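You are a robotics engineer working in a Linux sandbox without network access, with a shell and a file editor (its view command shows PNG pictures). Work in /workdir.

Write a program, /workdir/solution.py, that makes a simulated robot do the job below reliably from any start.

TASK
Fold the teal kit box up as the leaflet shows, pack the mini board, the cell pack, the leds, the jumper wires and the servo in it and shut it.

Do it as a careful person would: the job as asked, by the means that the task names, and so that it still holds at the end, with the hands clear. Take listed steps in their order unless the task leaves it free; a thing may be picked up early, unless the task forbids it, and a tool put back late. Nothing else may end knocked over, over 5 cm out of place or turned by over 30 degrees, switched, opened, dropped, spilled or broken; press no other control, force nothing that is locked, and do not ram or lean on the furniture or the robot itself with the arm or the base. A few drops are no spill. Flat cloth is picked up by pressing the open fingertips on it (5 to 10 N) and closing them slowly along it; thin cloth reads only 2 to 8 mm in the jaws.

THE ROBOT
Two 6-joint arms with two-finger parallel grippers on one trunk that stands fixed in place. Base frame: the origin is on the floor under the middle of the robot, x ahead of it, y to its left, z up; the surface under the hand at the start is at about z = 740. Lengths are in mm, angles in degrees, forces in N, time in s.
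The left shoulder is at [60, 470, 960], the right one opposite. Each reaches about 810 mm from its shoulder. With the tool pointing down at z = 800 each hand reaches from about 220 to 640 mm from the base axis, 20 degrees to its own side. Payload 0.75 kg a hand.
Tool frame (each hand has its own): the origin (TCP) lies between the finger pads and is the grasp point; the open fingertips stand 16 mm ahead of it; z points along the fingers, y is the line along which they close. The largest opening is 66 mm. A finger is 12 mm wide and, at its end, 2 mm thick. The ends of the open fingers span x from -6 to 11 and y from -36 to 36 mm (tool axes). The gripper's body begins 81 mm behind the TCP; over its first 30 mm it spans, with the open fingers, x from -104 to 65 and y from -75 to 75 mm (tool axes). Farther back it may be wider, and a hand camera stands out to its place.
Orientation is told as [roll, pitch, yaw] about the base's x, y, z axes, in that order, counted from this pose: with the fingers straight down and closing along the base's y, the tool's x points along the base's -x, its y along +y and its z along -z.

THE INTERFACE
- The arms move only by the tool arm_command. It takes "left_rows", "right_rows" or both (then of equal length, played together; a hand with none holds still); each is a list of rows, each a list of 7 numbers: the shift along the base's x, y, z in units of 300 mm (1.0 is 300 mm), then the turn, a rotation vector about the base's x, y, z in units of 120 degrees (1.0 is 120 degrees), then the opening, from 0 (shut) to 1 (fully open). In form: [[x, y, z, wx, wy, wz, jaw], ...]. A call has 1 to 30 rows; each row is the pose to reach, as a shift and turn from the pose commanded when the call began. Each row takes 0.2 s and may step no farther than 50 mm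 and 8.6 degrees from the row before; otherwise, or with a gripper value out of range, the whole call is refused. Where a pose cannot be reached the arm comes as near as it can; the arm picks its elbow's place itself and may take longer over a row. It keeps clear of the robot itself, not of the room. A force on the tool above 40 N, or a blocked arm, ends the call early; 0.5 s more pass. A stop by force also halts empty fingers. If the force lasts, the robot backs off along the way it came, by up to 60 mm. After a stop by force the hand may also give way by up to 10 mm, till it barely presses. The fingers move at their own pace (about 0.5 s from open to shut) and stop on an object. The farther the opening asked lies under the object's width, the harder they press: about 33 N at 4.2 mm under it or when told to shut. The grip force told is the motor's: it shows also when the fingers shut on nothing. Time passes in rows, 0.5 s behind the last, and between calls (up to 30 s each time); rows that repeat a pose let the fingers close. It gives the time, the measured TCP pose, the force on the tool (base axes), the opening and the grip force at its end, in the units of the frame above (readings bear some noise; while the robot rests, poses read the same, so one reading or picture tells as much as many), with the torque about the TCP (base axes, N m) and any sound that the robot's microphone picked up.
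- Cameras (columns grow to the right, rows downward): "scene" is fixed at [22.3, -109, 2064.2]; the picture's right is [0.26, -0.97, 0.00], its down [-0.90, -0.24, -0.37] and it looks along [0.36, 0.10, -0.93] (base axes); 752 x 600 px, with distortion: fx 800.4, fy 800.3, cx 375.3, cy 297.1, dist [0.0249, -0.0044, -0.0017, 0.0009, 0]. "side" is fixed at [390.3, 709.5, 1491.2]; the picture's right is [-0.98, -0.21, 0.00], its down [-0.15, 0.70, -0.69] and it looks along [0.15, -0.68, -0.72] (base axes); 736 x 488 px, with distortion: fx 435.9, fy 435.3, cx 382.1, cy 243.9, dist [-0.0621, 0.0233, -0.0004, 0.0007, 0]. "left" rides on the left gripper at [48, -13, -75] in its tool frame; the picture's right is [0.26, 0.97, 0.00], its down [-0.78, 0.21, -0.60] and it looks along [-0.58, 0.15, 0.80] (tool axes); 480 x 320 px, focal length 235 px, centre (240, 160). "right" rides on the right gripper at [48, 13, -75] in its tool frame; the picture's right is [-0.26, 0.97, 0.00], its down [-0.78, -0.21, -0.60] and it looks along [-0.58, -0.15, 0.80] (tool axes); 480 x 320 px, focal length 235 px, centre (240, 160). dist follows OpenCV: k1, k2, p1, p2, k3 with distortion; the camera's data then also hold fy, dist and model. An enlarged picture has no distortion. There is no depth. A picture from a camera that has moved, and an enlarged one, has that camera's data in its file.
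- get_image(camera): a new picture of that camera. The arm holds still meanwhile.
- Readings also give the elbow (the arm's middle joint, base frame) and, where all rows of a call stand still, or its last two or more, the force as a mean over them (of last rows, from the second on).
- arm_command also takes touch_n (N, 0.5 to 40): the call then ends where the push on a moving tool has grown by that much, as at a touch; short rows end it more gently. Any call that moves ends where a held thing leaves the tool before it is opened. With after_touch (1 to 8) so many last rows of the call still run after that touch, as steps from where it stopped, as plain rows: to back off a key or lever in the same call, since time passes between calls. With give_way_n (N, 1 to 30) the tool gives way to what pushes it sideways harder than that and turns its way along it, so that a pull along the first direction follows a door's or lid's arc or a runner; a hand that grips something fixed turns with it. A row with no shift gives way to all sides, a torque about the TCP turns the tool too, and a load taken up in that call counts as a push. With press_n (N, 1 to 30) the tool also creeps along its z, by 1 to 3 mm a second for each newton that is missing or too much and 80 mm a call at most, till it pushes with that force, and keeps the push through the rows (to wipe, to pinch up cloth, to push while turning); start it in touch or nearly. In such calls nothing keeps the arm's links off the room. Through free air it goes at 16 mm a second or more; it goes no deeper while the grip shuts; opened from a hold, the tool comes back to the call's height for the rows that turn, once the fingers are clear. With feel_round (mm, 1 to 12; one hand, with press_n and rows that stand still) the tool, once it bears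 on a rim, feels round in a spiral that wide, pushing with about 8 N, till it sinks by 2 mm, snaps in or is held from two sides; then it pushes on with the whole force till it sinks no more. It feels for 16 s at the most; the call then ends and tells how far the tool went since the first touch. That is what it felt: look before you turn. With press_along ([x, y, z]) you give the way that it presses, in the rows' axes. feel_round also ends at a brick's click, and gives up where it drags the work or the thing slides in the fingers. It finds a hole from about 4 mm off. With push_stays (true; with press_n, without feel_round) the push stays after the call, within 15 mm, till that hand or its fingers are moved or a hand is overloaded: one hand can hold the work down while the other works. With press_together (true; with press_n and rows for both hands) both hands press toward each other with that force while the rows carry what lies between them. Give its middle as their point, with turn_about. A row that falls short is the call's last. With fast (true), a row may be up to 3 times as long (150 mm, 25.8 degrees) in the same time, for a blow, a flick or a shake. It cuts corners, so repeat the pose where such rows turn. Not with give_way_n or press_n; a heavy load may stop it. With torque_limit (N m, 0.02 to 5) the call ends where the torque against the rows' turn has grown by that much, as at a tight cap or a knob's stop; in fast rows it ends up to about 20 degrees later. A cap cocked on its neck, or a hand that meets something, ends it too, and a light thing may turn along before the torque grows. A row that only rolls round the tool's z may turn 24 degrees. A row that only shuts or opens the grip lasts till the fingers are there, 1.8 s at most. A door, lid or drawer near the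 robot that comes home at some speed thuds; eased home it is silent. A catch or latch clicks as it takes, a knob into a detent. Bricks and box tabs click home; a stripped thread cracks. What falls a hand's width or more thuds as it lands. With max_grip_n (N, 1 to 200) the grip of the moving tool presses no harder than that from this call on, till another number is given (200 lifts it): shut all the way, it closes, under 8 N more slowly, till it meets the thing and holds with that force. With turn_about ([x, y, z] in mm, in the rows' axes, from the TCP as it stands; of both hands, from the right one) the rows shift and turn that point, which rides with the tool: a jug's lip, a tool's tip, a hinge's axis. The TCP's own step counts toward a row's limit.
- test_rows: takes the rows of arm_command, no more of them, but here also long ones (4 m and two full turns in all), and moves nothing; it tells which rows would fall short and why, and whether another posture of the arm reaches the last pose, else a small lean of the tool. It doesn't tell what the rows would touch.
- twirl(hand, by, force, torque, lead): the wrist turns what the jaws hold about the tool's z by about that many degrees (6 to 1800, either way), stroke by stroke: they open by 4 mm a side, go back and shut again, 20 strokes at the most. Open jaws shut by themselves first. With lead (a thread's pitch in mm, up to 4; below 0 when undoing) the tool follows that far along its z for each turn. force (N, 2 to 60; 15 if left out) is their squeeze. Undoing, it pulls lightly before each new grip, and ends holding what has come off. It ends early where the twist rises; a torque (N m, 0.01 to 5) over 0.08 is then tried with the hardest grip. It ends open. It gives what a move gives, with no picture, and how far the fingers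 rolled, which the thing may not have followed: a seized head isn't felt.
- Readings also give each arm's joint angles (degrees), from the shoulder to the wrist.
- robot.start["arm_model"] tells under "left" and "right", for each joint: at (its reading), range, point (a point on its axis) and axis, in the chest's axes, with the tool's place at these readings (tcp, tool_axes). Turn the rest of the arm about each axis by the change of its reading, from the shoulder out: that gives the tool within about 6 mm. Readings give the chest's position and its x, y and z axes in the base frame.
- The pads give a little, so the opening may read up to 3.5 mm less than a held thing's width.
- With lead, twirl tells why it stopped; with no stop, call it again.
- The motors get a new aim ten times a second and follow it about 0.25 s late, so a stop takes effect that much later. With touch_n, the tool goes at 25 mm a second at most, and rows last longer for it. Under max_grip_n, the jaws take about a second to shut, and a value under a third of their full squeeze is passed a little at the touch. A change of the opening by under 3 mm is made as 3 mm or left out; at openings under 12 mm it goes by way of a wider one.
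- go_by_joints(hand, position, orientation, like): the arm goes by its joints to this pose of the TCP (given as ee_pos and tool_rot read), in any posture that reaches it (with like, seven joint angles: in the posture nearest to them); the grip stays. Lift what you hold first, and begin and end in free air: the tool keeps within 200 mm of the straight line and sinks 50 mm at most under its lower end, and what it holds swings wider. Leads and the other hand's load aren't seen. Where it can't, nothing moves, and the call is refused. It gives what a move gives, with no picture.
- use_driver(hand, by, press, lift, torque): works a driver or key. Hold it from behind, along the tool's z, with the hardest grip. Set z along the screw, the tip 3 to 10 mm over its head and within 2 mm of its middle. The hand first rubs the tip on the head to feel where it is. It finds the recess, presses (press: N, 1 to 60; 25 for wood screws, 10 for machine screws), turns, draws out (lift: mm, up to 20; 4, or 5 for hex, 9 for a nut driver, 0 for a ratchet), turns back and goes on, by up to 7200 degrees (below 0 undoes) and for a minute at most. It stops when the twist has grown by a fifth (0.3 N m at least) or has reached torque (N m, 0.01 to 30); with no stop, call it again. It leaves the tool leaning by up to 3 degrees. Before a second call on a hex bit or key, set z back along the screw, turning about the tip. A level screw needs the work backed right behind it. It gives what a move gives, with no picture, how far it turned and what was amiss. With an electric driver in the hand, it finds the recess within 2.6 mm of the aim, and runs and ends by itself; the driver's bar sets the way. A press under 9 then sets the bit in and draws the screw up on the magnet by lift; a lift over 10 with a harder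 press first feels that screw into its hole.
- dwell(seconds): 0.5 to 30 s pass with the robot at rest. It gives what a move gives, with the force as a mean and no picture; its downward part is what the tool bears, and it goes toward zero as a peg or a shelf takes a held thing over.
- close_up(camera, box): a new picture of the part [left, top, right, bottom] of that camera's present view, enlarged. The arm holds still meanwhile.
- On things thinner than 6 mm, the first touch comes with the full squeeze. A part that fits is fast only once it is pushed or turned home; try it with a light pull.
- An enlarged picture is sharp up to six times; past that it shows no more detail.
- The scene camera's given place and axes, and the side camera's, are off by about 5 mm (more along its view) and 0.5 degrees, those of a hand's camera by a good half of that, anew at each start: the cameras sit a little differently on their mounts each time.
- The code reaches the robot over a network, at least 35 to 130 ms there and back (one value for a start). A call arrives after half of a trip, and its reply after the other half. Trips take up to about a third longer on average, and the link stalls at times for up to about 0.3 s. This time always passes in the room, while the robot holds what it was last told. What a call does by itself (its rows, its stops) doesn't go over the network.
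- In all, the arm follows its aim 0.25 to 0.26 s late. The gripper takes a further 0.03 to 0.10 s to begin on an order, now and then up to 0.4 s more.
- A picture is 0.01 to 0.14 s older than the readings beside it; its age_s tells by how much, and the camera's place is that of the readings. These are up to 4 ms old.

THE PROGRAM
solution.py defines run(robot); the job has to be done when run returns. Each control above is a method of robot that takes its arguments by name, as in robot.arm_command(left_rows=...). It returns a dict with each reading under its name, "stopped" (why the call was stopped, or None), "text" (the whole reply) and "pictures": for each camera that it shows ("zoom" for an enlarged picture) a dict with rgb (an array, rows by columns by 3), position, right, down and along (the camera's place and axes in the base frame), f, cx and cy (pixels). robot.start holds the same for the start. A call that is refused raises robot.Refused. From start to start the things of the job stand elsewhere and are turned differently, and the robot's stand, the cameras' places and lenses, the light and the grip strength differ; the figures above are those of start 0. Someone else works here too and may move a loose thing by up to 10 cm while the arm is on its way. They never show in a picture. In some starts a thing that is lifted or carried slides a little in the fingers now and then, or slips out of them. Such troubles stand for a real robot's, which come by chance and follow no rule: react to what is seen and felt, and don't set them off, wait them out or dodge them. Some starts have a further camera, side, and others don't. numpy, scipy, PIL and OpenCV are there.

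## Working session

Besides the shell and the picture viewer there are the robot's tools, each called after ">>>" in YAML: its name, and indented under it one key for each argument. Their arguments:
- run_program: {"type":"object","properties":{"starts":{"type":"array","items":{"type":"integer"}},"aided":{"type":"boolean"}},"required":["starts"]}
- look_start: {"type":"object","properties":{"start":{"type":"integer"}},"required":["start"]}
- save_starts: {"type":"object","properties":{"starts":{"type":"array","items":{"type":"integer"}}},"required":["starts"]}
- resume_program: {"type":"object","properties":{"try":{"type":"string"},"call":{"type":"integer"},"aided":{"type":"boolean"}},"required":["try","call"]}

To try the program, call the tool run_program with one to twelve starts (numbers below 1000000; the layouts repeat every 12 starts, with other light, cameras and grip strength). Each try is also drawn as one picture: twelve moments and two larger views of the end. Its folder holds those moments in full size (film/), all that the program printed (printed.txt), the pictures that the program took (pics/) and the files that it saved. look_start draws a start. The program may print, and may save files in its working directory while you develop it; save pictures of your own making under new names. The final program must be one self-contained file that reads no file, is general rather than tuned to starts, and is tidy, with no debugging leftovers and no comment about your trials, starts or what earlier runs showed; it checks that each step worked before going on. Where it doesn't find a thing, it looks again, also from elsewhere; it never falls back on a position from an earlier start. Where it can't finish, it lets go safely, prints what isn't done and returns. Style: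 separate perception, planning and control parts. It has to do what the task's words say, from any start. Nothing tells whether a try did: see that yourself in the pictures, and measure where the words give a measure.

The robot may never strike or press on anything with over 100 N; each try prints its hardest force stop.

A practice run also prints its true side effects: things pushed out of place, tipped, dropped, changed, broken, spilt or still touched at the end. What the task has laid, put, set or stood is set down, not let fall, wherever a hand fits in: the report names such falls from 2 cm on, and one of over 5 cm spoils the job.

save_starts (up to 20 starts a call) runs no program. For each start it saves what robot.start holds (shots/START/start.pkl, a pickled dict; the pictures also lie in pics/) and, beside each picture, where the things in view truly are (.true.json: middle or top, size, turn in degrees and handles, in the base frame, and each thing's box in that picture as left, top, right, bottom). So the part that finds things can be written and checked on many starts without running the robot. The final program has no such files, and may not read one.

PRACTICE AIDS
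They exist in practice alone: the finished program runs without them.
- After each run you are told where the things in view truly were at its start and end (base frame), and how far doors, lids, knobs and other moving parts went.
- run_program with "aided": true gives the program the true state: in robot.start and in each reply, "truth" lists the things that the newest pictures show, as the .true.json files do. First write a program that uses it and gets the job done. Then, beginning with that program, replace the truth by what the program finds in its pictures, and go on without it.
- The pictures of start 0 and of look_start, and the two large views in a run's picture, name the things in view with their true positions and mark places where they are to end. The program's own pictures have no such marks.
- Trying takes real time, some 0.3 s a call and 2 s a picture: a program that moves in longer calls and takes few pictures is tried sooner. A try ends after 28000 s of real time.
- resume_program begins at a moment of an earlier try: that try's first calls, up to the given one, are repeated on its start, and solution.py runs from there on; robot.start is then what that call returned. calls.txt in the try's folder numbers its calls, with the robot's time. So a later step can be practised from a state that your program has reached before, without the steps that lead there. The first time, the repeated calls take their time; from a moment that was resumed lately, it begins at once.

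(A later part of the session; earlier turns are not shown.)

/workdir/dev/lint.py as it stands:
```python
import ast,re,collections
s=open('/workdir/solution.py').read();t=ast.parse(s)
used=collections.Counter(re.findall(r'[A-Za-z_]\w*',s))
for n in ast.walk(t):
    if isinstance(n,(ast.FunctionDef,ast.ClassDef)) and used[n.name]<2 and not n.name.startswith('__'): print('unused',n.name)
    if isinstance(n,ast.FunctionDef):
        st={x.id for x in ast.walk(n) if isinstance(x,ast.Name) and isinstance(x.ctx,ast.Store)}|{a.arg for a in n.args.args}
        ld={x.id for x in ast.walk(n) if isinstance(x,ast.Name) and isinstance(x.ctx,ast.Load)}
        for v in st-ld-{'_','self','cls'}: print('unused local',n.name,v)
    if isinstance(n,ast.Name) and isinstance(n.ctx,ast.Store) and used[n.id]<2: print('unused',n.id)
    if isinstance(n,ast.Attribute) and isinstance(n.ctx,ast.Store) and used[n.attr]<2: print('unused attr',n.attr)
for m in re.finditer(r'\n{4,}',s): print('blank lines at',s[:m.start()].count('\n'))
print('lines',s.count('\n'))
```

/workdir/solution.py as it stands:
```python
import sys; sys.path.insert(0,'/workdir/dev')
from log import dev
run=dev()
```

```bash
cd /workdir && ls && wc -l src/* && cat dev/dev.sh dev/build.sh dev/brief.sh dev/last.sh
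```

```text
built_055.py
dev
old
pics
runs
shots
solution.py
src
src_047
src_051
src_056
start0
    10 src/0_head.txt
   214 src/a_base.py
   147 src/b_box.py
   475 src/c_see.py
   251 src/d_plan.py
   256 src/e_control.py
   429 src/f_fold.py
   116 src/g_pack.py
   220 src/h_job.py
  2118 total
printf "import sys; sys.path.insert(0,'/workdir/dev')\nfrom log import dev\nrun=dev($1)\n" > /workdir/solution.py
cd /workdir; cat src/0_head.txt > solution.py; first=1; for f in src/[a-h]*.py; do [ -z "$first" ] && echo >> solution.py; first=; cat $f >> solution.py; done
awk 'length>120{print "long "FNR}' solution.py; python3 dev/lint.py
# one short paragraph per run: steps taken more than once, troubles, end state
for R in $(ls -d /workdir/runs/${1:-$(ls /workdir/runs | tail -1 | cut -c1-3)}*); do echo "# $(basename $R) $(grep '^==' $R/log.txt | sed -E 's/^== [0-9]+ //; s/ \(sim.*//' | sort | uniq -c | awk '$1>1{$1=$1"x"; printf "%s; ",$0}')"
grep -E '^(!!|ERR|DONE)' $R/log.txt | sed "s/[{}']//g; s/: /=/g" | cut -c1-200 | uniq -c | sed 's/^ *1 //'; done
# usage: sh dev/last.sh [run glob] [all]  -> step-level lines; with 'all' every move
for R in $(ls -d /workdir/runs/${1:-$(ls /workdir/runs | tail -1 | cut -c1-3)}*); do echo "# $R"; if [ -n "$2" ]; then cat $R/log.txt; else grep -v '^  ' $R/log.txt; fi | sed 's/  */ /g;s/\[ /[/g;s/ \]/]/g'; done
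```

```bash
cd /workdir && sh dev/dev.sh && cat solution.py && cat dev/log.py && cp -r src src_064
```

```text
import sys; sys.path.insert(0,'/workdir/dev')
from log import dev
run=dev()
"""development wrapper: logs moves and looks against the truth, keeps state for resuming"""
import glob,pickle,json,time,os,sys,traceback
for _f in sorted(glob.glob('/workdir/src/[a-y]*.py')): exec(compile(open(_f).read(),_f,'exec'))
np.set_printoptions(precision=1,suppress=True,linewidth=200)
NAMES={'left side':'near wall','right side':'far wall','left front ear':'near front ear','right front ear':'far front ear','left back ear':'near back ear','right back ear':'far back ear','left lid wing':'near wing','right lid wing':'far wing','lid flap':'tuck'}
SH={'near wall':'NW','far wall':'FAR','near front ear':'nfe','far front ear':'ffe','near back ear':'nbe','far back ear':'fbe','front wall':'FW','wall top':'WT','inner wall':'IW','back wall':'BW','lid':'LID','near wing':'nwg','far wing':'fwg','tuck':'TK'}
class S: n=0;T={};said={};job=None;kept={};extra='';off=None;t0=time.time();ts=0
def out(*a):
    with open('log.txt','a') as f: print(*a,file=f)
def print(*a,_p=print,**k):
    _p(*a,**k)
    if not k: out('!!',*a)
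def note(r):
    S.ts=r.get('time_s',S.ts)
    for t in r.get('truth',[]): S.T[t['name']]=t
def truefolds(): return {NAMES.get(n[13:],n[13:]):t['now'] for n,t in S.T.items() if 'now' in t and n.startswith('teal')}
def state():
    o='';b=S.T.get('teal kit box')
    if b:
        p=np.r_[b['centre'],b['yaw'],b['tilt']]
        if 'box' not in S.said or np.abs(p-S.said['box']).max()>1.9: S.said['box']=p;o+='box(%.0f,%.0f,%.0f y%.0f t%.0f) '%tuple(p-[0,0,741,0,0])
    for n,v in truefolds().items():
        if abs(v-S.said.get(n,0))>1.4: S.said[n]=v;o+=f'{SH[n]}={v:.0f} '
    return o
_call=Rig.call
def call(s,control,**k):
    S.n+=1;r=_call(s,control,**k);note(r)
    if r.get('stopped'): S.extra+=' STOP:'+r['stopped'][:60]
    if r.get('heard'): S.extra+=' heard:'+str(r['heard'])
    return r
Rig.call=call
def where():
    f=[x for x in traceback.extract_stack() if 'src/' in x.filename and 'control' not in x.filename and x.name not in('work','move','see_unmoved','hold')]
    return f'{f[-1].name}:{f[-1].lineno}' if f else ''
_move=Rig.move
def move(s,**k):
    try: _move(s,**k)
    finally:
        B=S.job.box or Frame(0,0,0);f=lambda v,k=0:','.join(f'{x:.{k}f}' for x in v);o=f'  {S.n} {where()}'
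        for h in HANDS:
            if h in k and (not(isinstance(k[h],list) and k[h][-1].tip is None) or len([x for x in HANDS if x in k])==1):
                a=s.arms[h];o+=f" {h[0].upper()} {f(B.local(a.tip))} e {f((a.tip-a.aim.tip)@B.R)} F {f(a.force@B.R)}"+(f" w{a.width}" if a.width>a.aim.jaw+1 else '')
        out(o,'|',state()+S.extra);S.extra=''
Rig.move=move
_fit=fit_box
def fit_box(*a,**k):
    r=_fit(*a,**k);S.share=r[1];return r
_look=Eyes.look
def look(s,*doubts):
    b=_look(s,*doubts);t=S.T.get('teal kit box');o=''
    if t:
        d=np.r_[b.origin[:2]-t['centre'][:2],b.yaw-t['yaw']]
        if S.off is None: S.off=d
        o=f'err {d-S.off}'
    T=truefolds();names=[n for d in doubts for n in d]
    out(f"{'' if doubts else '  '}{S.n} look {b.origin[:2]} {b.yaw:.1f} q{S.share:.2f} {o}",' '.join(f"{SH[n]}={b[n]:.0f}"+(f"({T[n]:.0f})" if n in T and abs(T[n]-b[n])>1.5 else '') for n in SH if n in names or n in T and abs(T[n]-b[n])>4))
    return b
Eyes.look=look
_cal=calibrate_arm
def calibrate_arm(model,shots,touches=()):
    t=time.time();pickle.dump([(cv2.imencode('.png',v.rgb)[1],q,m,(*b.origin[:2],b.yaw)) for v,q,m,b in shots],open(f'shots_{model.chain.sign}.pkl','wb'))
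    dz=[round(model.tip(q)[0][2]-z,1) for q,z in touches];r=_cal(model,shots,touches);touches and out('cal dz',*dz,len(shots),r[0],round(r[1],2),model.errors,round(time.time()-t));return r
_pn=Eyes.packet_near
def packet_near(s,q):
    n=S.n;p=_pn(s,q);out('  hand sees' if S.n==n+1 else '!! scene sees',q.name,p and (p.origin-q.origin)[:2],p and round(wrap(p.yaw-q.yaw,180)),p and p.size)
    return p
Eyes.packet_near=packet_near
_take=Job.take
def take(s,step):
    e=s.eyes;S.kept[S.n]=dict(arms={h:(a.model.errors,) for h,a in s.rig.arms.items()},box=(*e.box.origin[:2],e.box.yaw,e.box.folds),errors=e.errors,stations={k:(*f.origin[:2],f.yaw) for k,f in s.stations.items()},tries=dict(s.tries),todo=len(s.to_do),heard=s.rig.clicks,packed={n:((*p.origin[:2],p.yaw,p.size),(*b.origin[:2],b.yaw)) for n,(p,b) in e.packed.items()},off=S.off,scene=S.scene)
    pickle.dump(S.kept,open('kept.pkl','wb'))
    out(f'== {S.n} {step.name} (sim {S.ts:.0f} real {time.time()-S.t0:.0f})')
    if S.stop and S.stop in step.name: raise Trouble('stop asked')
    _take(s,step)
Job.take=take
def dev(run_no=None,call=0,stop=None,before=None):
    def go(robot):
        S.stop=stop;S.kept={};S.T={};S.said={};S.off=None;S.n=0;S.t0=time.time();note(robot.start);K=None
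        if run_no:
            S.kept={k:v for k,v in pickle.load(open(glob.glob(f'/workdir/runs/{run_no}*/kept.pkl')[0],'rb')).items() if k<=call};K=S.kept[call]
            robot.start.setdefault('pictures',{})['scene']=K['scene']
            if 'left_ee_pos' not in robot.start: robot.start.update(robot.dwell(seconds=.5));robot.start['pictures']={'scene':K['scene']};call_=1
            else: call_=0
        S.scene={k:(np.zeros_like(v) if k=='rgb' else v) for k,v in robot.start['pictures']['scene'].items()}
        S.job=job=Job(robot)
        try:
            if K:
                S.n=call+call_;S.off=K['off'];e=job.eyes;e.box=Box(*K['box']);e.errors=K['errors'];job.stations={k:Frame(*v) for k,v in K['stations'].items()}
                job.tries.update(K['tries']);job.passed={n for n in PANELS if e.box[n]>68 and any('ear' in k for k in K['tries'])};job.to_do=job.to_do[-K['todo']:];job.rig.clicks=K['heard'] if isinstance(K['heard'],int) else K['heard'].count('click');job.stations.setdefault('near wing',job.stations['lid']);e.packed={n:(Packet(n,*p),Frame(*b)) for n,(p,b) in K.get('packed',{}).items()}
                for h,a in job.rig.arms.items(): a.model.errors=K['arms'][h][0];job.rig.jump(h,PARKING[h],DOWN)
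                before and exec(before,globals(),dict(job=job,e=e,f=job.folder))
                e.survey();job.table=e.table
            else: job.prepare();out('stations',[(round(f.origin[0]),round(f.origin[1])) for k,f in job.stations.items()],'cam',job.eyes.errors,'off',S.off,'found',len(job.eyes.packets),'edge',[Plan.POINTS[job.table.top[:,int(Plan.cells(np.array([0,y]))[1])].argmax(),0,0] for y in (-50,80)])
            job.work();out('DONE',S.n,f'sim {S.ts:.0f} real {time.time()-S.t0:.0f}',{SH[k]:round(v) for k,v in truefolds().items()})
        except Exception as e: out('ERR',repr(e),' < '.join(f'{x.name}:{x.lineno}' for x in traceback.extract_tb(e.__traceback__)[::-1]))
    return go
```

>>> run_program:
  starts: [158,159,161,166,300,301,304,305,307,308,309,311]
  aided: true

```text
start 158: the program ran to its end; ended at 908 s after 601 calls; force stops 0; side effects: none; picture: runs/064_start158/film.png
truly, at the start (base frame, mm): teal kit box middle [349.0, 37.0, 741.0], turned -27.0 degrees; mini board middle [294.0, -330.0, 748.0], turned -123.0 degrees; teal kit box inside top [349.0, 39.0, 743.0], turned -27.0 degrees; cell pack middle [311.0, -251.0, 748.0], turned 6.0 degrees; leds middle [389.0, -261.0, 748.0], turned -54.0 degrees; jumper wires middle [439.0, -334.0, 748.0], turned 14.0 degrees; servo middle [602.0, -218.0, 749.0], turned -34.0 degrees; teal kit box left side middle [241.0, 91.0, 741.0], turned to 0.0 degrees (shut 90.0, open 0.0); teal kit box front wall middle [299.0, -62.0, 741.0], turned to -0.0 degrees (shut 90.0, open 0.0); teal kit box left front ear middle [193.0, -5.0, 741.0], turned to -0.0 degrees (shut 90.0, open 0.0); teal kit box wall top middle [284.0, -91.0, 741.0], turned to -0.0 degrees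 (shut 90.0, open 0.0); teal kit box inner wall middle [270.0, -119.0, 741.0], turned to -0.0 degrees (shut 90.0, open 0.0); teal kit box back wall middle [398.0, 136.0, 741.0], turned to -0.0 degrees (shut 90.0, open 0.0); teal kit box left back ear middle [289.0, 188.0, 741.0], turned to 0.0 degrees (shut 90.0, open 0.0); teal kit box right side middle [456.0, -17.0, 741.0], turned to -0.0 degrees (shut 90.0, open 0.0); teal kit box right front ear middle [408.0, -113.0, 741.0], turned to -0.0 degrees (shut 90.0, open 0.0)
truly, at the end (base frame, mm): teal kit box middle [398.0, -126.0, 741.0], turned 0.0 degrees; mini board middle [358.0, -95.0, 751.0], turned -88.0 degrees; teal kit box inside top [398.0, -124.0, 743.0], turned 0.0 degrees; cell pack middle [444.0, -155.0, 751.0], turned 91.0 degrees; leds middle [403.0, -160.0, 751.0], turned -90.0 degrees; jumper wires middle [407.0, -93.0, 751.0], turned 91.0 degrees; servo middle [355.0, -161.0, 752.0], turned -90.0 degrees; green keycap middle [295.0, 542.0, 746.0], turned -88.0 degrees; white keycap middle [347.0, 543.0, 746.0], turned -96.0 degrees; purple keycap middle [295.0, 492.0, 746.0], turned -92.0 degrees; blue keycap middle [347.0, 493.0, 746.0], turned -94.0 degrees; pink keycap middle [399.0, 542.0, 746.0], turned -89.0 degrees; yellow keycap middle [399.0, 493.0, 746.0], turned -83.0 degrees; orange keycap middle [295.0, 443.0, 746.0], turned -87.0 degrees; keypad case middle [395.0, 663.0, 757.0], turned -90.0 degrees; red keycap middle [347.0, 443.0, 746.0], turned -90.0 degrees
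truly, parts that move: teal kit box left side turns from 90 (shut) to 0 (open) degrees: 0 at the start, 0 to 161.8 on the way, 89.6 at the end; teal kit box front wall turns from 90 (shut) to 0 (open) degrees: -0 at the start, -0.1 to 90.5 on the way, 89.5 at the end; teal kit box left front ear turns from 90 (shut) to 0 (open) degrees: -0 at the start, -78.5 to 166.9 on the way, 89.6 at the end; teal kit box wall top turns from 90 (shut) to 0 (open) degrees: -0 at the start, -0.1 to 98.3 on the way, 89.5 at the end; teal kit box inner wall turns from 90 (shut) to 0 (open) degrees: -0 at the start, -0.9 to 107.6 on the way, 90.1 at the end; teal kit box back wall turns from 90 (shut) to 0 (open) degrees: -0 at the start, -0.1 to 90.4 on the way, 87.9 at the end; teal kit box left back ear turns from 90 (shut) to 0 (open) degrees: 0 at the start, -78.8 to 170.1 on the way, 89.6 at the end; teal kit box right side turns from 90 (shut) to 0 (open) degrees: -0 at the start, -0 to 161.3 on the way, 89.2 at the end

start 159: the program ran to its end; ended at 895 s after 614 calls; force stops 0; side effects: none; picture: runs/064_start159/film.png
truly, at the start (base frame, mm): teal kit box middle [418.0, -10.0, 741.0], turned 15.0 degrees; mini board middle [305.0, -261.0, 748.0], turned -114.0 degrees; teal kit box inside top [418.0, -8.0, 743.0], turned 15.0 degrees; cell pack middle [378.0, -361.0, 748.0], turned 47.0 degrees; leds middle [527.0, -285.0, 748.0], turned 68.0 degrees; jumper wires middle [276.0, -380.0, 748.0], turned -96.0 degrees; servo middle [467.0, -368.0, 749.0], turned 82.0 degrees; teal kit box left side middle [301.0, -40.0, 741.0], turned to 0.0 degrees (shut 90.0, open 0.0); teal kit box left back ear middle [275.0, 64.0, 741.0], turned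 to 0.0 degrees (shut 90.0, open 0.0); teal kit box back wall middle [390.0, 97.0, 741.0], turned to -0.0 degrees (shut 90.0, open 0.0); teal kit box left front ear middle [329.0, -144.0, 741.0], turned to -0.0 degrees (shut 90.0, open 0.0); teal kit box front wall middle [446.0, -117.0, 741.0], turned to -0.0 degrees (shut 90.0, open 0.0); teal kit box wall top middle [454.0, -149.0, 741.0], turned to -0.0 degrees (shut 90.0, open 0.0); teal kit box right side middle [535.0, 20.0, 741.0], turned to -0.0 degrees (shut 90.0, open 0.0); teal kit box left lid wing middle [257.0, 175.0, 741.0], turned to 0.0 degrees (shut 90.0, open 0.0); teal kit box lid middle [364.0, 199.0, 741.0], turned to 0.0 degrees (shut 90.0, open 0.0)
truly, at the end (base frame, mm): teal kit box middle [402.0, -125.0, 741.0], turned -1.0 degrees; mini board middle [367.0, -93.0, 751.0], turned 90.0 degrees; teal kit box inside top [402.0, -123.0, 743.0], turned -1.0 degrees; cell pack middle [452.0, -158.0, 751.0], turned 89.0 degrees; leds middle [407.0, -161.0, 751.0], turned 90.0 degrees; jumper wires middle [416.0, -97.0, 751.0], turned -91.0 degrees; servo middle [360.0, -163.0, 752.0], turned 89.0 degrees; keypad case middle [395.0, 563.0, 757.0], turned -90.0 degrees; green keycap middle [295.0, 442.0, 746.0], turned -88.0 degrees; white keycap middle [347.0, 443.0, 746.0], turned -96.0 degrees; pink keycap middle [399.0, 442.0, 746.0], turned -89.0 degrees; purple keycap middle [295.0, 392.0, 746.0], turned -92.0 degrees; blue keycap middle [347.0, 393.0, 746.0], turned -94.0 degrees; switch holder middle [345.0, 738.0, 747.0], turned -90.0 degrees; yellow keycap middle [399.0, 393.0, 746.0], turned -83.0 degrees; brass knob middle [465.0, 422.0, 748.0], turned -90.0 degrees
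truly, parts that move: teal kit box left side turns from 90 (shut) to 0 (open) degrees: 0 at the start, 0 to 161.5 on the way, 89.6 at the end; teal kit box left back ear turns from 90 (shut) to 0 (open) degrees: 0 at the start, -78.6 to 166.4 on the way, 89.5 at the end; teal kit box back wall turns from 90 (shut) to 0 (open) degrees: -0 at the start, -0.1 to 90.4 on the way, 88.5 at the end; teal kit box left front ear turns from 90 (shut) to 0 (open) degrees: -0 at the start, -77.5 to 170.4 on the way, 89.6 at the end; teal kit box front wall turns from 90 (shut) to 0 (open) degrees: -0 at the start, -0 to 90.5 on the way, 89.6 at the end; teal kit box wall top turns from 90 (shut) to 0 (open) degrees: -0 at the start, -0.2 to 98.3 on the way, 82.1 at the end; teal kit box right side turns from 90 (shut) to 0 (open) degrees: -0 at the start, -0 to 161.4 on the way, 89 at the end; teal kit box left lid wing turns from 90 (shut) to 0 (open) degrees: 0 at the start, 0 to 172 on the way, 88.3 at the end
pack the cell pack: the cell pack is not in the fingers

start 161: the program ran to its end; ended at 908 s after 589 calls; force stops 0; side effects: none; picture: runs/064_start161/film.png
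truly, at the start (base frame, mm): teal kit box middle [485.0, 54.0, 741.0], turned -9.0 degrees; mini board middle [351.0, -267.0, 748.0], turned 45.0 degrees; teal kit box inside top [485.0, 56.0, 743.0], turned -9.0 degrees; cell pack middle [464.0, -201.0, 748.0], turned 157.0 degrees; leds middle [620.0, -282.0, 748.0], turned 96.0 degrees; jumper wires middle [468.0, -364.0, 748.0], turned 36.0 degrees; servo middle [512.0, -284.0, 749.0], turned -125.0 degrees; teal kit box left side middle [365.0, 72.0, 741.0], turned to 0.0 degrees (shut 90.0, open 0.0); teal kit box left front ear middle [349.0, -34.0, 741.0], turned to -0.0 degrees (shut 90.0, open 0.0); teal kit box left back ear middle [382.0, 179.0, 741.0], turned to 0.0 degrees (shut 90.0, open 0.0); teal kit box front wall middle [468.0, -55.0, 741.0], turned to -0.0 degrees (shut 90.0, open 0.0); teal kit box wall top middle [463.0, -87.0, 741.0], turned to -0.0 degrees (shut 90.0, open 0.0); teal kit box back wall middle [501.0, 164.0, 741.0], turned to -0.0 degrees (shut 90.0, open 0.0); teal kit box inner wall middle [458.0, -119.0, 741.0], turned to -0.0 degrees (shut 90.0, open 0.0); teal kit box left lid wing middle [409.0, 288.0, 741.0], turned to 0.0 degrees (shut 90.0, open 0.0); teal kit box right side middle [604.0, 36.0, 741.0], turned to -0.0 degrees (shut 90.0, open 0.0)
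truly, at the end (base frame, mm): teal kit box middle [404.0, -122.0, 741.0], turned 0.0 degrees; mini board middle [368.0, -87.0, 751.0], turned -90.0 degrees; teal kit box inside top [404.0, -120.0, 743.0], turned 0.0 degrees; cell pack middle [455.0, -150.0, 751.0], turned 94.0 degrees; leds middle [410.0, -156.0, 751.0], turned 90.0 degrees; jumper wires middle [417.0, -88.0, 751.0], turned 91.0 degrees; servo middle [362.0, -158.0, 752.0], turned -90.0 degrees; white keycap middle [397.0, 492.0, 746.0], turned -96.0 degrees; purple keycap middle [345.0, 442.0, 746.0], turned -92.0 degrees; blue keycap middle [397.0, 442.0, 746.0], turned -94.0 degrees; keypad case middle [445.0, 612.0, 757.0], turned -90.0 degrees; pink keycap middle [449.0, 492.0, 746.0], turned -89.0 degrees; orange keycap middle [345.0, 392.0, 746.0], turned -87.0 degrees; yellow keycap middle [449.0, 442.0, 746.0], turned -83.0 degrees; red keycap middle [397.0, 392.0, 746.0], turned -90.0 degrees; brass knob middle [515.0, 472.0, 748.0], turned -90.0 degrees
truly, parts that move: teal kit box left side turns from 90 (shut) to 0 (open) degrees: 0 at the start, 0 to 161.8 on the way, 89.7 at the end; teal kit box left front ear turns from 90 (shut) to 0 (open) degrees: -0 at the start, -78.9 to 168.6 on the way, 89.6 at the end; teal kit box left back ear turns from 90 (shut) to 0 (open) degrees: 0 at the start, -78.9 to 166.6 on the way, 89.6 at the end; teal kit box front wall turns from 90 (shut) to 0 (open) degrees: -0 at the start, -0 to 90.4 on the way, 89.5 at the end; teal kit box wall top turns from 90 (shut) to 0 (open) degrees: -0 at the start, -0.1 to 97.8 on the way, 88.5 at the end; teal kit box back wall turns from 90 (shut) to 0 (open) degrees: -0 at the start, -0.3 to 90.4 on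 the way, 87.9 at the end; teal kit box inner wall turns from 90 (shut) to 0 (open) degrees: -0 at the start, -1 to 109.5 on the way, 90.9 at the end; teal kit box left lid wing turns from 90 (shut) to 0 (open) degrees: 0 at the start, 0 to 172 on the way, 88.7 at the end

start 166: the program ran to its end; ended at 890 s after 596 calls; force stops 0; side effects: none; picture: runs/064_start166/film.png
truly, at the start (base frame, mm): teal kit box middle [412.0, 95.0, 741.0], turned -18.0 degrees; mini board middle [283.0, -230.0, 748.0], turned 164.0 degrees; teal kit box inside top [413.0, 96.0, 743.0], turned -18.0 degrees; cell pack middle [422.0, -317.0, 748.0], turned 13.0 degrees; leds middle [617.0, -209.0, 748.0], turned -172.0 degrees; jumper wires middle [460.0, -176.0, 748.0], turned -87.0 degrees; servo middle [513.0, -286.0, 749.0], turned 89.0 degrees; teal kit box front wall middle [378.0, -11.0, 741.0], turned to -0.0 degrees (shut 90.0, open 0.0); teal kit box wall top middle [368.0, -41.0, 741.0], turned to -0.0 degrees (shut 90.0, open 0.0); teal kit box left front ear middle [264.0, 30.0, 741.0], turned to -0.0 degrees (shut 90.0, open 0.0); teal kit box inner wall middle [358.0, -72.0, 741.0], turned to -0.0 degrees (shut 90.0, open 0.0); teal kit box left side middle [297.0, 132.0, 741.0], turned to 0.0 degrees (shut 90.0, open 0.0); teal kit box right front ear middle [493.0, -45.0, 741.0], turned to -0.0 degrees (shut 90.0, open 0.0); teal kit box right side middle [527.0, 57.0, 741.0], turned to -0.0 degrees (shut 90.0, open 0.0); teal kit box back wall middle [446.0, 200.0, 741.0], turned to -0.0 degrees (shut 90.0, open 0.0); teal kit box left back ear middle [331.0, 235.0, 741.0], turned to 0.0 degrees (shut 90.0, open 0.0)
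truly, at the end (base frame, mm): teal kit box middle [407.0, -128.0, 741.0], turned 0.0 degrees; mini board middle [369.0, -95.0, 751.0], turned -89.0 degrees; teal kit box inside top [407.0, -126.0, 743.0], turned 0.0 degrees; cell pack middle [453.0, -160.0, 751.0], turned 91.0 degrees; leds middle [409.0, -162.0, 751.0], turned -89.0 degrees; jumper wires middle [419.0, -94.0, 751.0], turned 90.0 degrees; servo middle [362.0, -165.0, 752.0], turned 90.0 degrees; green keycap middle [295.0, 542.0, 746.0], turned -88.0 degrees; white keycap middle [347.0, 543.0, 746.0], turned -96.0 degrees; purple keycap middle [295.0, 492.0, 746.0], turned -92.0 degrees; blue keycap middle [347.0, 493.0, 746.0], turned -94.0 degrees; pink keycap middle [399.0, 542.0, 746.0], turned -89.0 degrees; orange keycap middle [295.0, 443.0, 746.0], turned -87.0 degrees; yellow keycap middle [399.0, 493.0, 746.0], turned -83.0 degrees; red keycap middle [347.0, 443.0, 746.0], turned -90.0 degrees; keypad case middle [395.0, 663.0, 757.0], turned -90.0 degrees
truly, parts that move: teal kit box front wall turns from 90 (shut) to 0 (open) degrees: -0 at the start, -0 to 90.5 on the way, 89.5 at the end; teal kit box wall top turns from 90 (shut) to 0 (open) degrees: -0 at the start, -0.2 to 98.2 on the way, 88.8 at the end; teal kit box left front ear turns from 90 (shut) to 0 (open) degrees: -0 at the start, -78.3 to 166.7 on the way, 89.6 at the end; teal kit box inner wall turns from 90 (shut) to 0 (open) degrees: -0 at the start, -1 to 109.2 on the way, 90.5 at the end; teal kit box left side turns from 90 (shut) to 0 (open) degrees: 0 at the start, 0 to 161.7 on the way, 89.6 at the end; teal kit box right front ear turns from 90 (shut) to 0 (open) degrees: -0 at the start, -78.3 to 166.7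 on the way, 89.6 at the end; teal kit box right side turns from 90 (shut) to 0 (open) degrees: -0 at the start, -0 to 161.6 on the way, 89.2 at the end; teal kit box back wall turns from 90 (shut) to 0 (open) degrees: -0 at the start, -0.1 to 90.4 on the way, 87.9 at the end

start 300: the program ran to its end; ended at 981 s after 649 calls; force stops 1, the hardest at 40 N; side effects: kit box lid is still touched; picture: runs/064_start300/film.png
truly, at the start (base frame, mm): teal kit box middle [443.0, 68.0, 741.0], turned 9.0 degrees; mini board middle [384.0, -216.0, 748.0], turned -107.0 degrees; teal kit box inside top [443.0, 70.0, 743.0], turned 9.0 degrees; cell pack middle [647.0, -316.0, 748.0], turned -90.0 degrees; leds middle [450.0, -325.0, 748.0], turned -126.0 degrees; jumper wires middle [676.0, -205.0, 748.0], turned 17.0 degrees; servo middle [485.0, -204.0, 749.0], turned 90.0 degrees; teal kit box left side middle [324.0, 50.0, 741.0], turned to 0.0 degrees (shut 90.0, open 0.0); teal kit box left back ear middle [308.0, 156.0, 741.0], turned to 0.0 degrees (shut 90.0, open 0.0); teal kit box left front ear middle [340.0, -56.0, 741.0], turned to -0.0 degrees (shut 90.0, open 0.0); teal kit box back wall middle [426.0, 178.0, 741.0], turned to -0.0 degrees (shut 90.0, open 0.0); teal kit box front wall middle [460.0, -41.0, 741.0], turned to -0.0 degrees (shut 90.0, open 0.0); teal kit box wall top middle [465.0, -73.0, 741.0], turned to -0.0 degrees (shut 90.0, open 0.0); teal kit box left lid wing middle [302.0, 269.0, 741.0], turned to 0.0 degrees (shut 90.0, open 0.0); teal kit box inner wall middle [470.0, -105.0, 741.0], turned to -0.0 degrees (shut 90.0, open 0.0); teal kit box right side middle [562.0, 87.0, 741.0], turned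 to -0.0 degrees (shut 90.0, open 0.0)
truly, at the end (base frame, mm): teal kit box middle [293.0, -489.0, 744.0], turned 1.0 degrees; mini board middle [259.0, -498.0, 755.0], turned 126.0 degrees; teal kit box inside top [293.0, -490.0, 746.0], turned 1.0 degrees; cell pack middle [340.0, -504.0, 698.0], turned -107.0 degrees; leds middle [291.0, -505.0, 697.0], turned -107.0 degrees; jumper wires middle [344.0, -499.0, 739.0], turned 1.0 degrees; servo middle [254.0, -506.0, 696.0], turned 74.0 degrees; teal kit box lid flap middle [303.0, -576.0, 1023.0], turned to 55.1 degrees (shut 90.0, open 0.0); teal kit box lid middle [300.0, -518.0, 951.0], turned to 20.7 degrees (shut 90.0, open 0.0); teal kit box right lid wing middle [387.0, -539.0, 941.0], turned to 89.2 degrees (shut 90.0, open 0.0); teal kit box left lid wing middle [213.0, -540.0, 947.0], turned to 88.4 degrees (shut 90.0, open 0.0); teal kit box back wall middle [297.0, -481.0, 854.0], turned to 12.9 degrees (shut 90.0, open 0.0); teal kit box right back ear middle [358.0, -507.0, 824.0], turned to 87.9 degrees (shut 90.0, open 0.0); teal kit box left back ear middle [234.0, -508.0, 828.0], turned to 87.9 degrees (shut 90.0, open 0.0); teal kit box right side middle [385.0, -517.0, 744.0], turned to 89.7 degrees (shut 90.0, open 0.0); teal kit box left side middle [202.0, -518.0, 750.0], turned to 89.7 degrees (shut 90.0, open 0.0)
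truly, parts that move: teal kit box left side turns from 90 (shut) to 0 (open) degrees: 0 at the start, 0 to 161.8 on the way, 89.7 at the end; teal kit box left back ear turns from 90 (shut) to 0 (open) degrees: 0 at the start, -78.9 to 169.3 on the way, 87.9 at the end; teal kit box left front ear turns from 90 (shut) to 0 (open) degrees: -0 at the start, -78.5 to 166 on the way, 89.6 at the end; teal kit box back wall turns from 90 (shut) to 0 (open) degrees: -0 at the start, -0.1 to 90.5 on the way, 12.9 at the end; teal kit box front wall turns from 90 (shut) to 0 (open) degrees: -0 at the start, -0 to 90.4 on the way, 89.5 at the end; teal kit box wall top turns from 90 (shut) to 0 (open) degrees: -0 at the start, -0.1 to 98 on the way, 94 at the end; teal kit box left lid wing turns from 90 (shut) to 0 (open) degrees: 0 at the start, 0 to 172 on the way, 88.4 at the end; teal kit box inner wall turns from 90 (shut) to 0 (open) degrees: -0 at the start, -0.9 to 109.6 on the way, 85.3 at the end
shut the lid: stopped in row 7 (right hand): the force on the tool passed its limit at 40 N (the readings are from after the stop); the commanded pose is now the measured one

start 301: the program ran to its end; ended at 933 s after 616 calls; force stops 0; side effects: none; picture: runs/064_start301/film.png
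truly, at the start (base frame, mm): teal kit box middle [393.0, 57.0, 741.0], turned 0.0 degrees; mini board middle [374.0, -249.0, 748.0], turned 89.0 degrees; teal kit box inside top [393.0, 58.0, 743.0], turned 0.0 degrees; cell pack middle [541.0, -192.0, 748.0], turned -86.0 degrees; leds middle [306.0, -263.0, 748.0], turned -120.0 degrees; jumper wires middle [489.0, -269.0, 748.0], turned -23.0 degrees; servo middle [565.0, -290.0, 749.0], turned 101.0 degrees; teal kit box left side middle [272.0, 58.0, 741.0], turned to 0.0 degrees (shut 90.0, open 0.0); teal kit box left front ear middle [271.0, -50.0, 741.0], turned to -0.0 degrees (shut 90.0, open 0.0); teal kit box left back ear middle [273.0, 165.0, 741.0], turned to 0.0 degrees (shut 90.0, open 0.0); teal kit box front wall middle [392.0, -54.0, 741.0], turned to -0.0 degrees (shut 90.0, open 0.0); teal kit box back wall middle [394.0, 168.0, 741.0], turned to -0.0 degrees (shut 90.0, open 0.0); teal kit box wall top middle [392.0, -86.0, 741.0], turned to -0.0 degrees (shut 90.0, open 0.0); teal kit box inner wall middle [391.0, -118.0, 741.0], turned to -0.0 degrees (shut 90.0, open 0.0); teal kit box right side middle [513.0, 56.0, 741.0], turned to -0.0 degrees (shut 90.0, open 0.0); teal kit box left lid wing middle [285.0, 277.0, 741.0], turned to 0.0 degrees (shut 90.0, open 0.0)
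truly, at the end (base frame, mm): teal kit box middle [399.0, -127.0, 741.0], turned 0.0 degrees; mini board middle [384.0, -261.0, 748.0], turned 0.0 degrees; teal kit box inside top [399.0, -125.0, 743.0], turned 0.0 degrees; cell pack middle [446.0, -155.0, 751.0], turned 90.0 degrees; leds middle [400.0, -164.0, 751.0], turned -89.0 degrees; jumper wires middle [409.0, -98.0, 751.0], turned -89.0 degrees; servo middle [354.0, -161.0, 752.0], turned 90.0 degrees; green keycap middle [295.0, 542.0, 746.0], turned -88.0 degrees; white keycap middle [347.0, 543.0, 746.0], turned -96.0 degrees; purple keycap middle [295.0, 492.0, 746.0], turned -92.0 degrees; blue keycap middle [347.0, 493.0, 746.0], turned -94.0 degrees; pink keycap middle [399.0, 542.0, 746.0], turned -89.0 degrees; orange keycap middle [295.0, 443.0, 746.0], turned -87.0 degrees; yellow keycap middle [399.0, 493.0, 746.0], turned -83.0 degrees; red keycap middle [347.0, 443.0, 746.0], turned -90.0 degrees; keypad case middle [395.0, 663.0, 757.0], turned -90.0 degrees
truly, parts that move: teal kit box left side turns from 90 (shut) to 0 (open) degrees: 0 at the start, 0 to 160.2 on the way, 89.1 at the end; teal kit box left front ear turns from 90 (shut) to 0 (open) degrees: -0 at the start, -73.5 to 167.1 on the way, 89.6 at the end; teal kit box left back ear turns from 90 (shut) to 0 (open) degrees: 0 at the start, -73.5 to 166.6 on the way, 87.9 at the end; teal kit box front wall turns from 90 (shut) to 0 (open) degrees: -0 at the start, -0.1 to 90.5 on the way, 89.5 at the end; teal kit box back wall turns from 90 (shut) to 0 (open) degrees: -0 at the start, -0.1 to 28.3 on the way, 27.9 at the end; teal kit box wall top turns from 90 (shut) to 0 (open) degrees: -0 at the start, -0.2 to 98.1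 on the way, 89 at the end; teal kit box inner wall turns from 90 (shut) to 0 (open) degrees: -0 at the start, -1 to 110.6 on the way, 90.3 at the end; teal kit box right side turns from 90 (shut) to 0 (open) degrees: -0 at the start, -0 to 161.4 on the way, 89.4 at the end
pack the mini board: the mini board is no longer where it was
pack the jumper wires: the jumper wires is not in the fingers
pack the mini board: the mini board is no longer where it was
pack the mini board: the mini board is no longer where it was
pack the mini board: the mini board is no longer where it was
pack the mini board: the mini board is no longer where it was
pack the mini board: the mini board is no longer where it was

start 304: the program ran to its end; ended at 1006 s after 668 calls; force stops 0; side effects: none; picture: runs/064_start304/film.png
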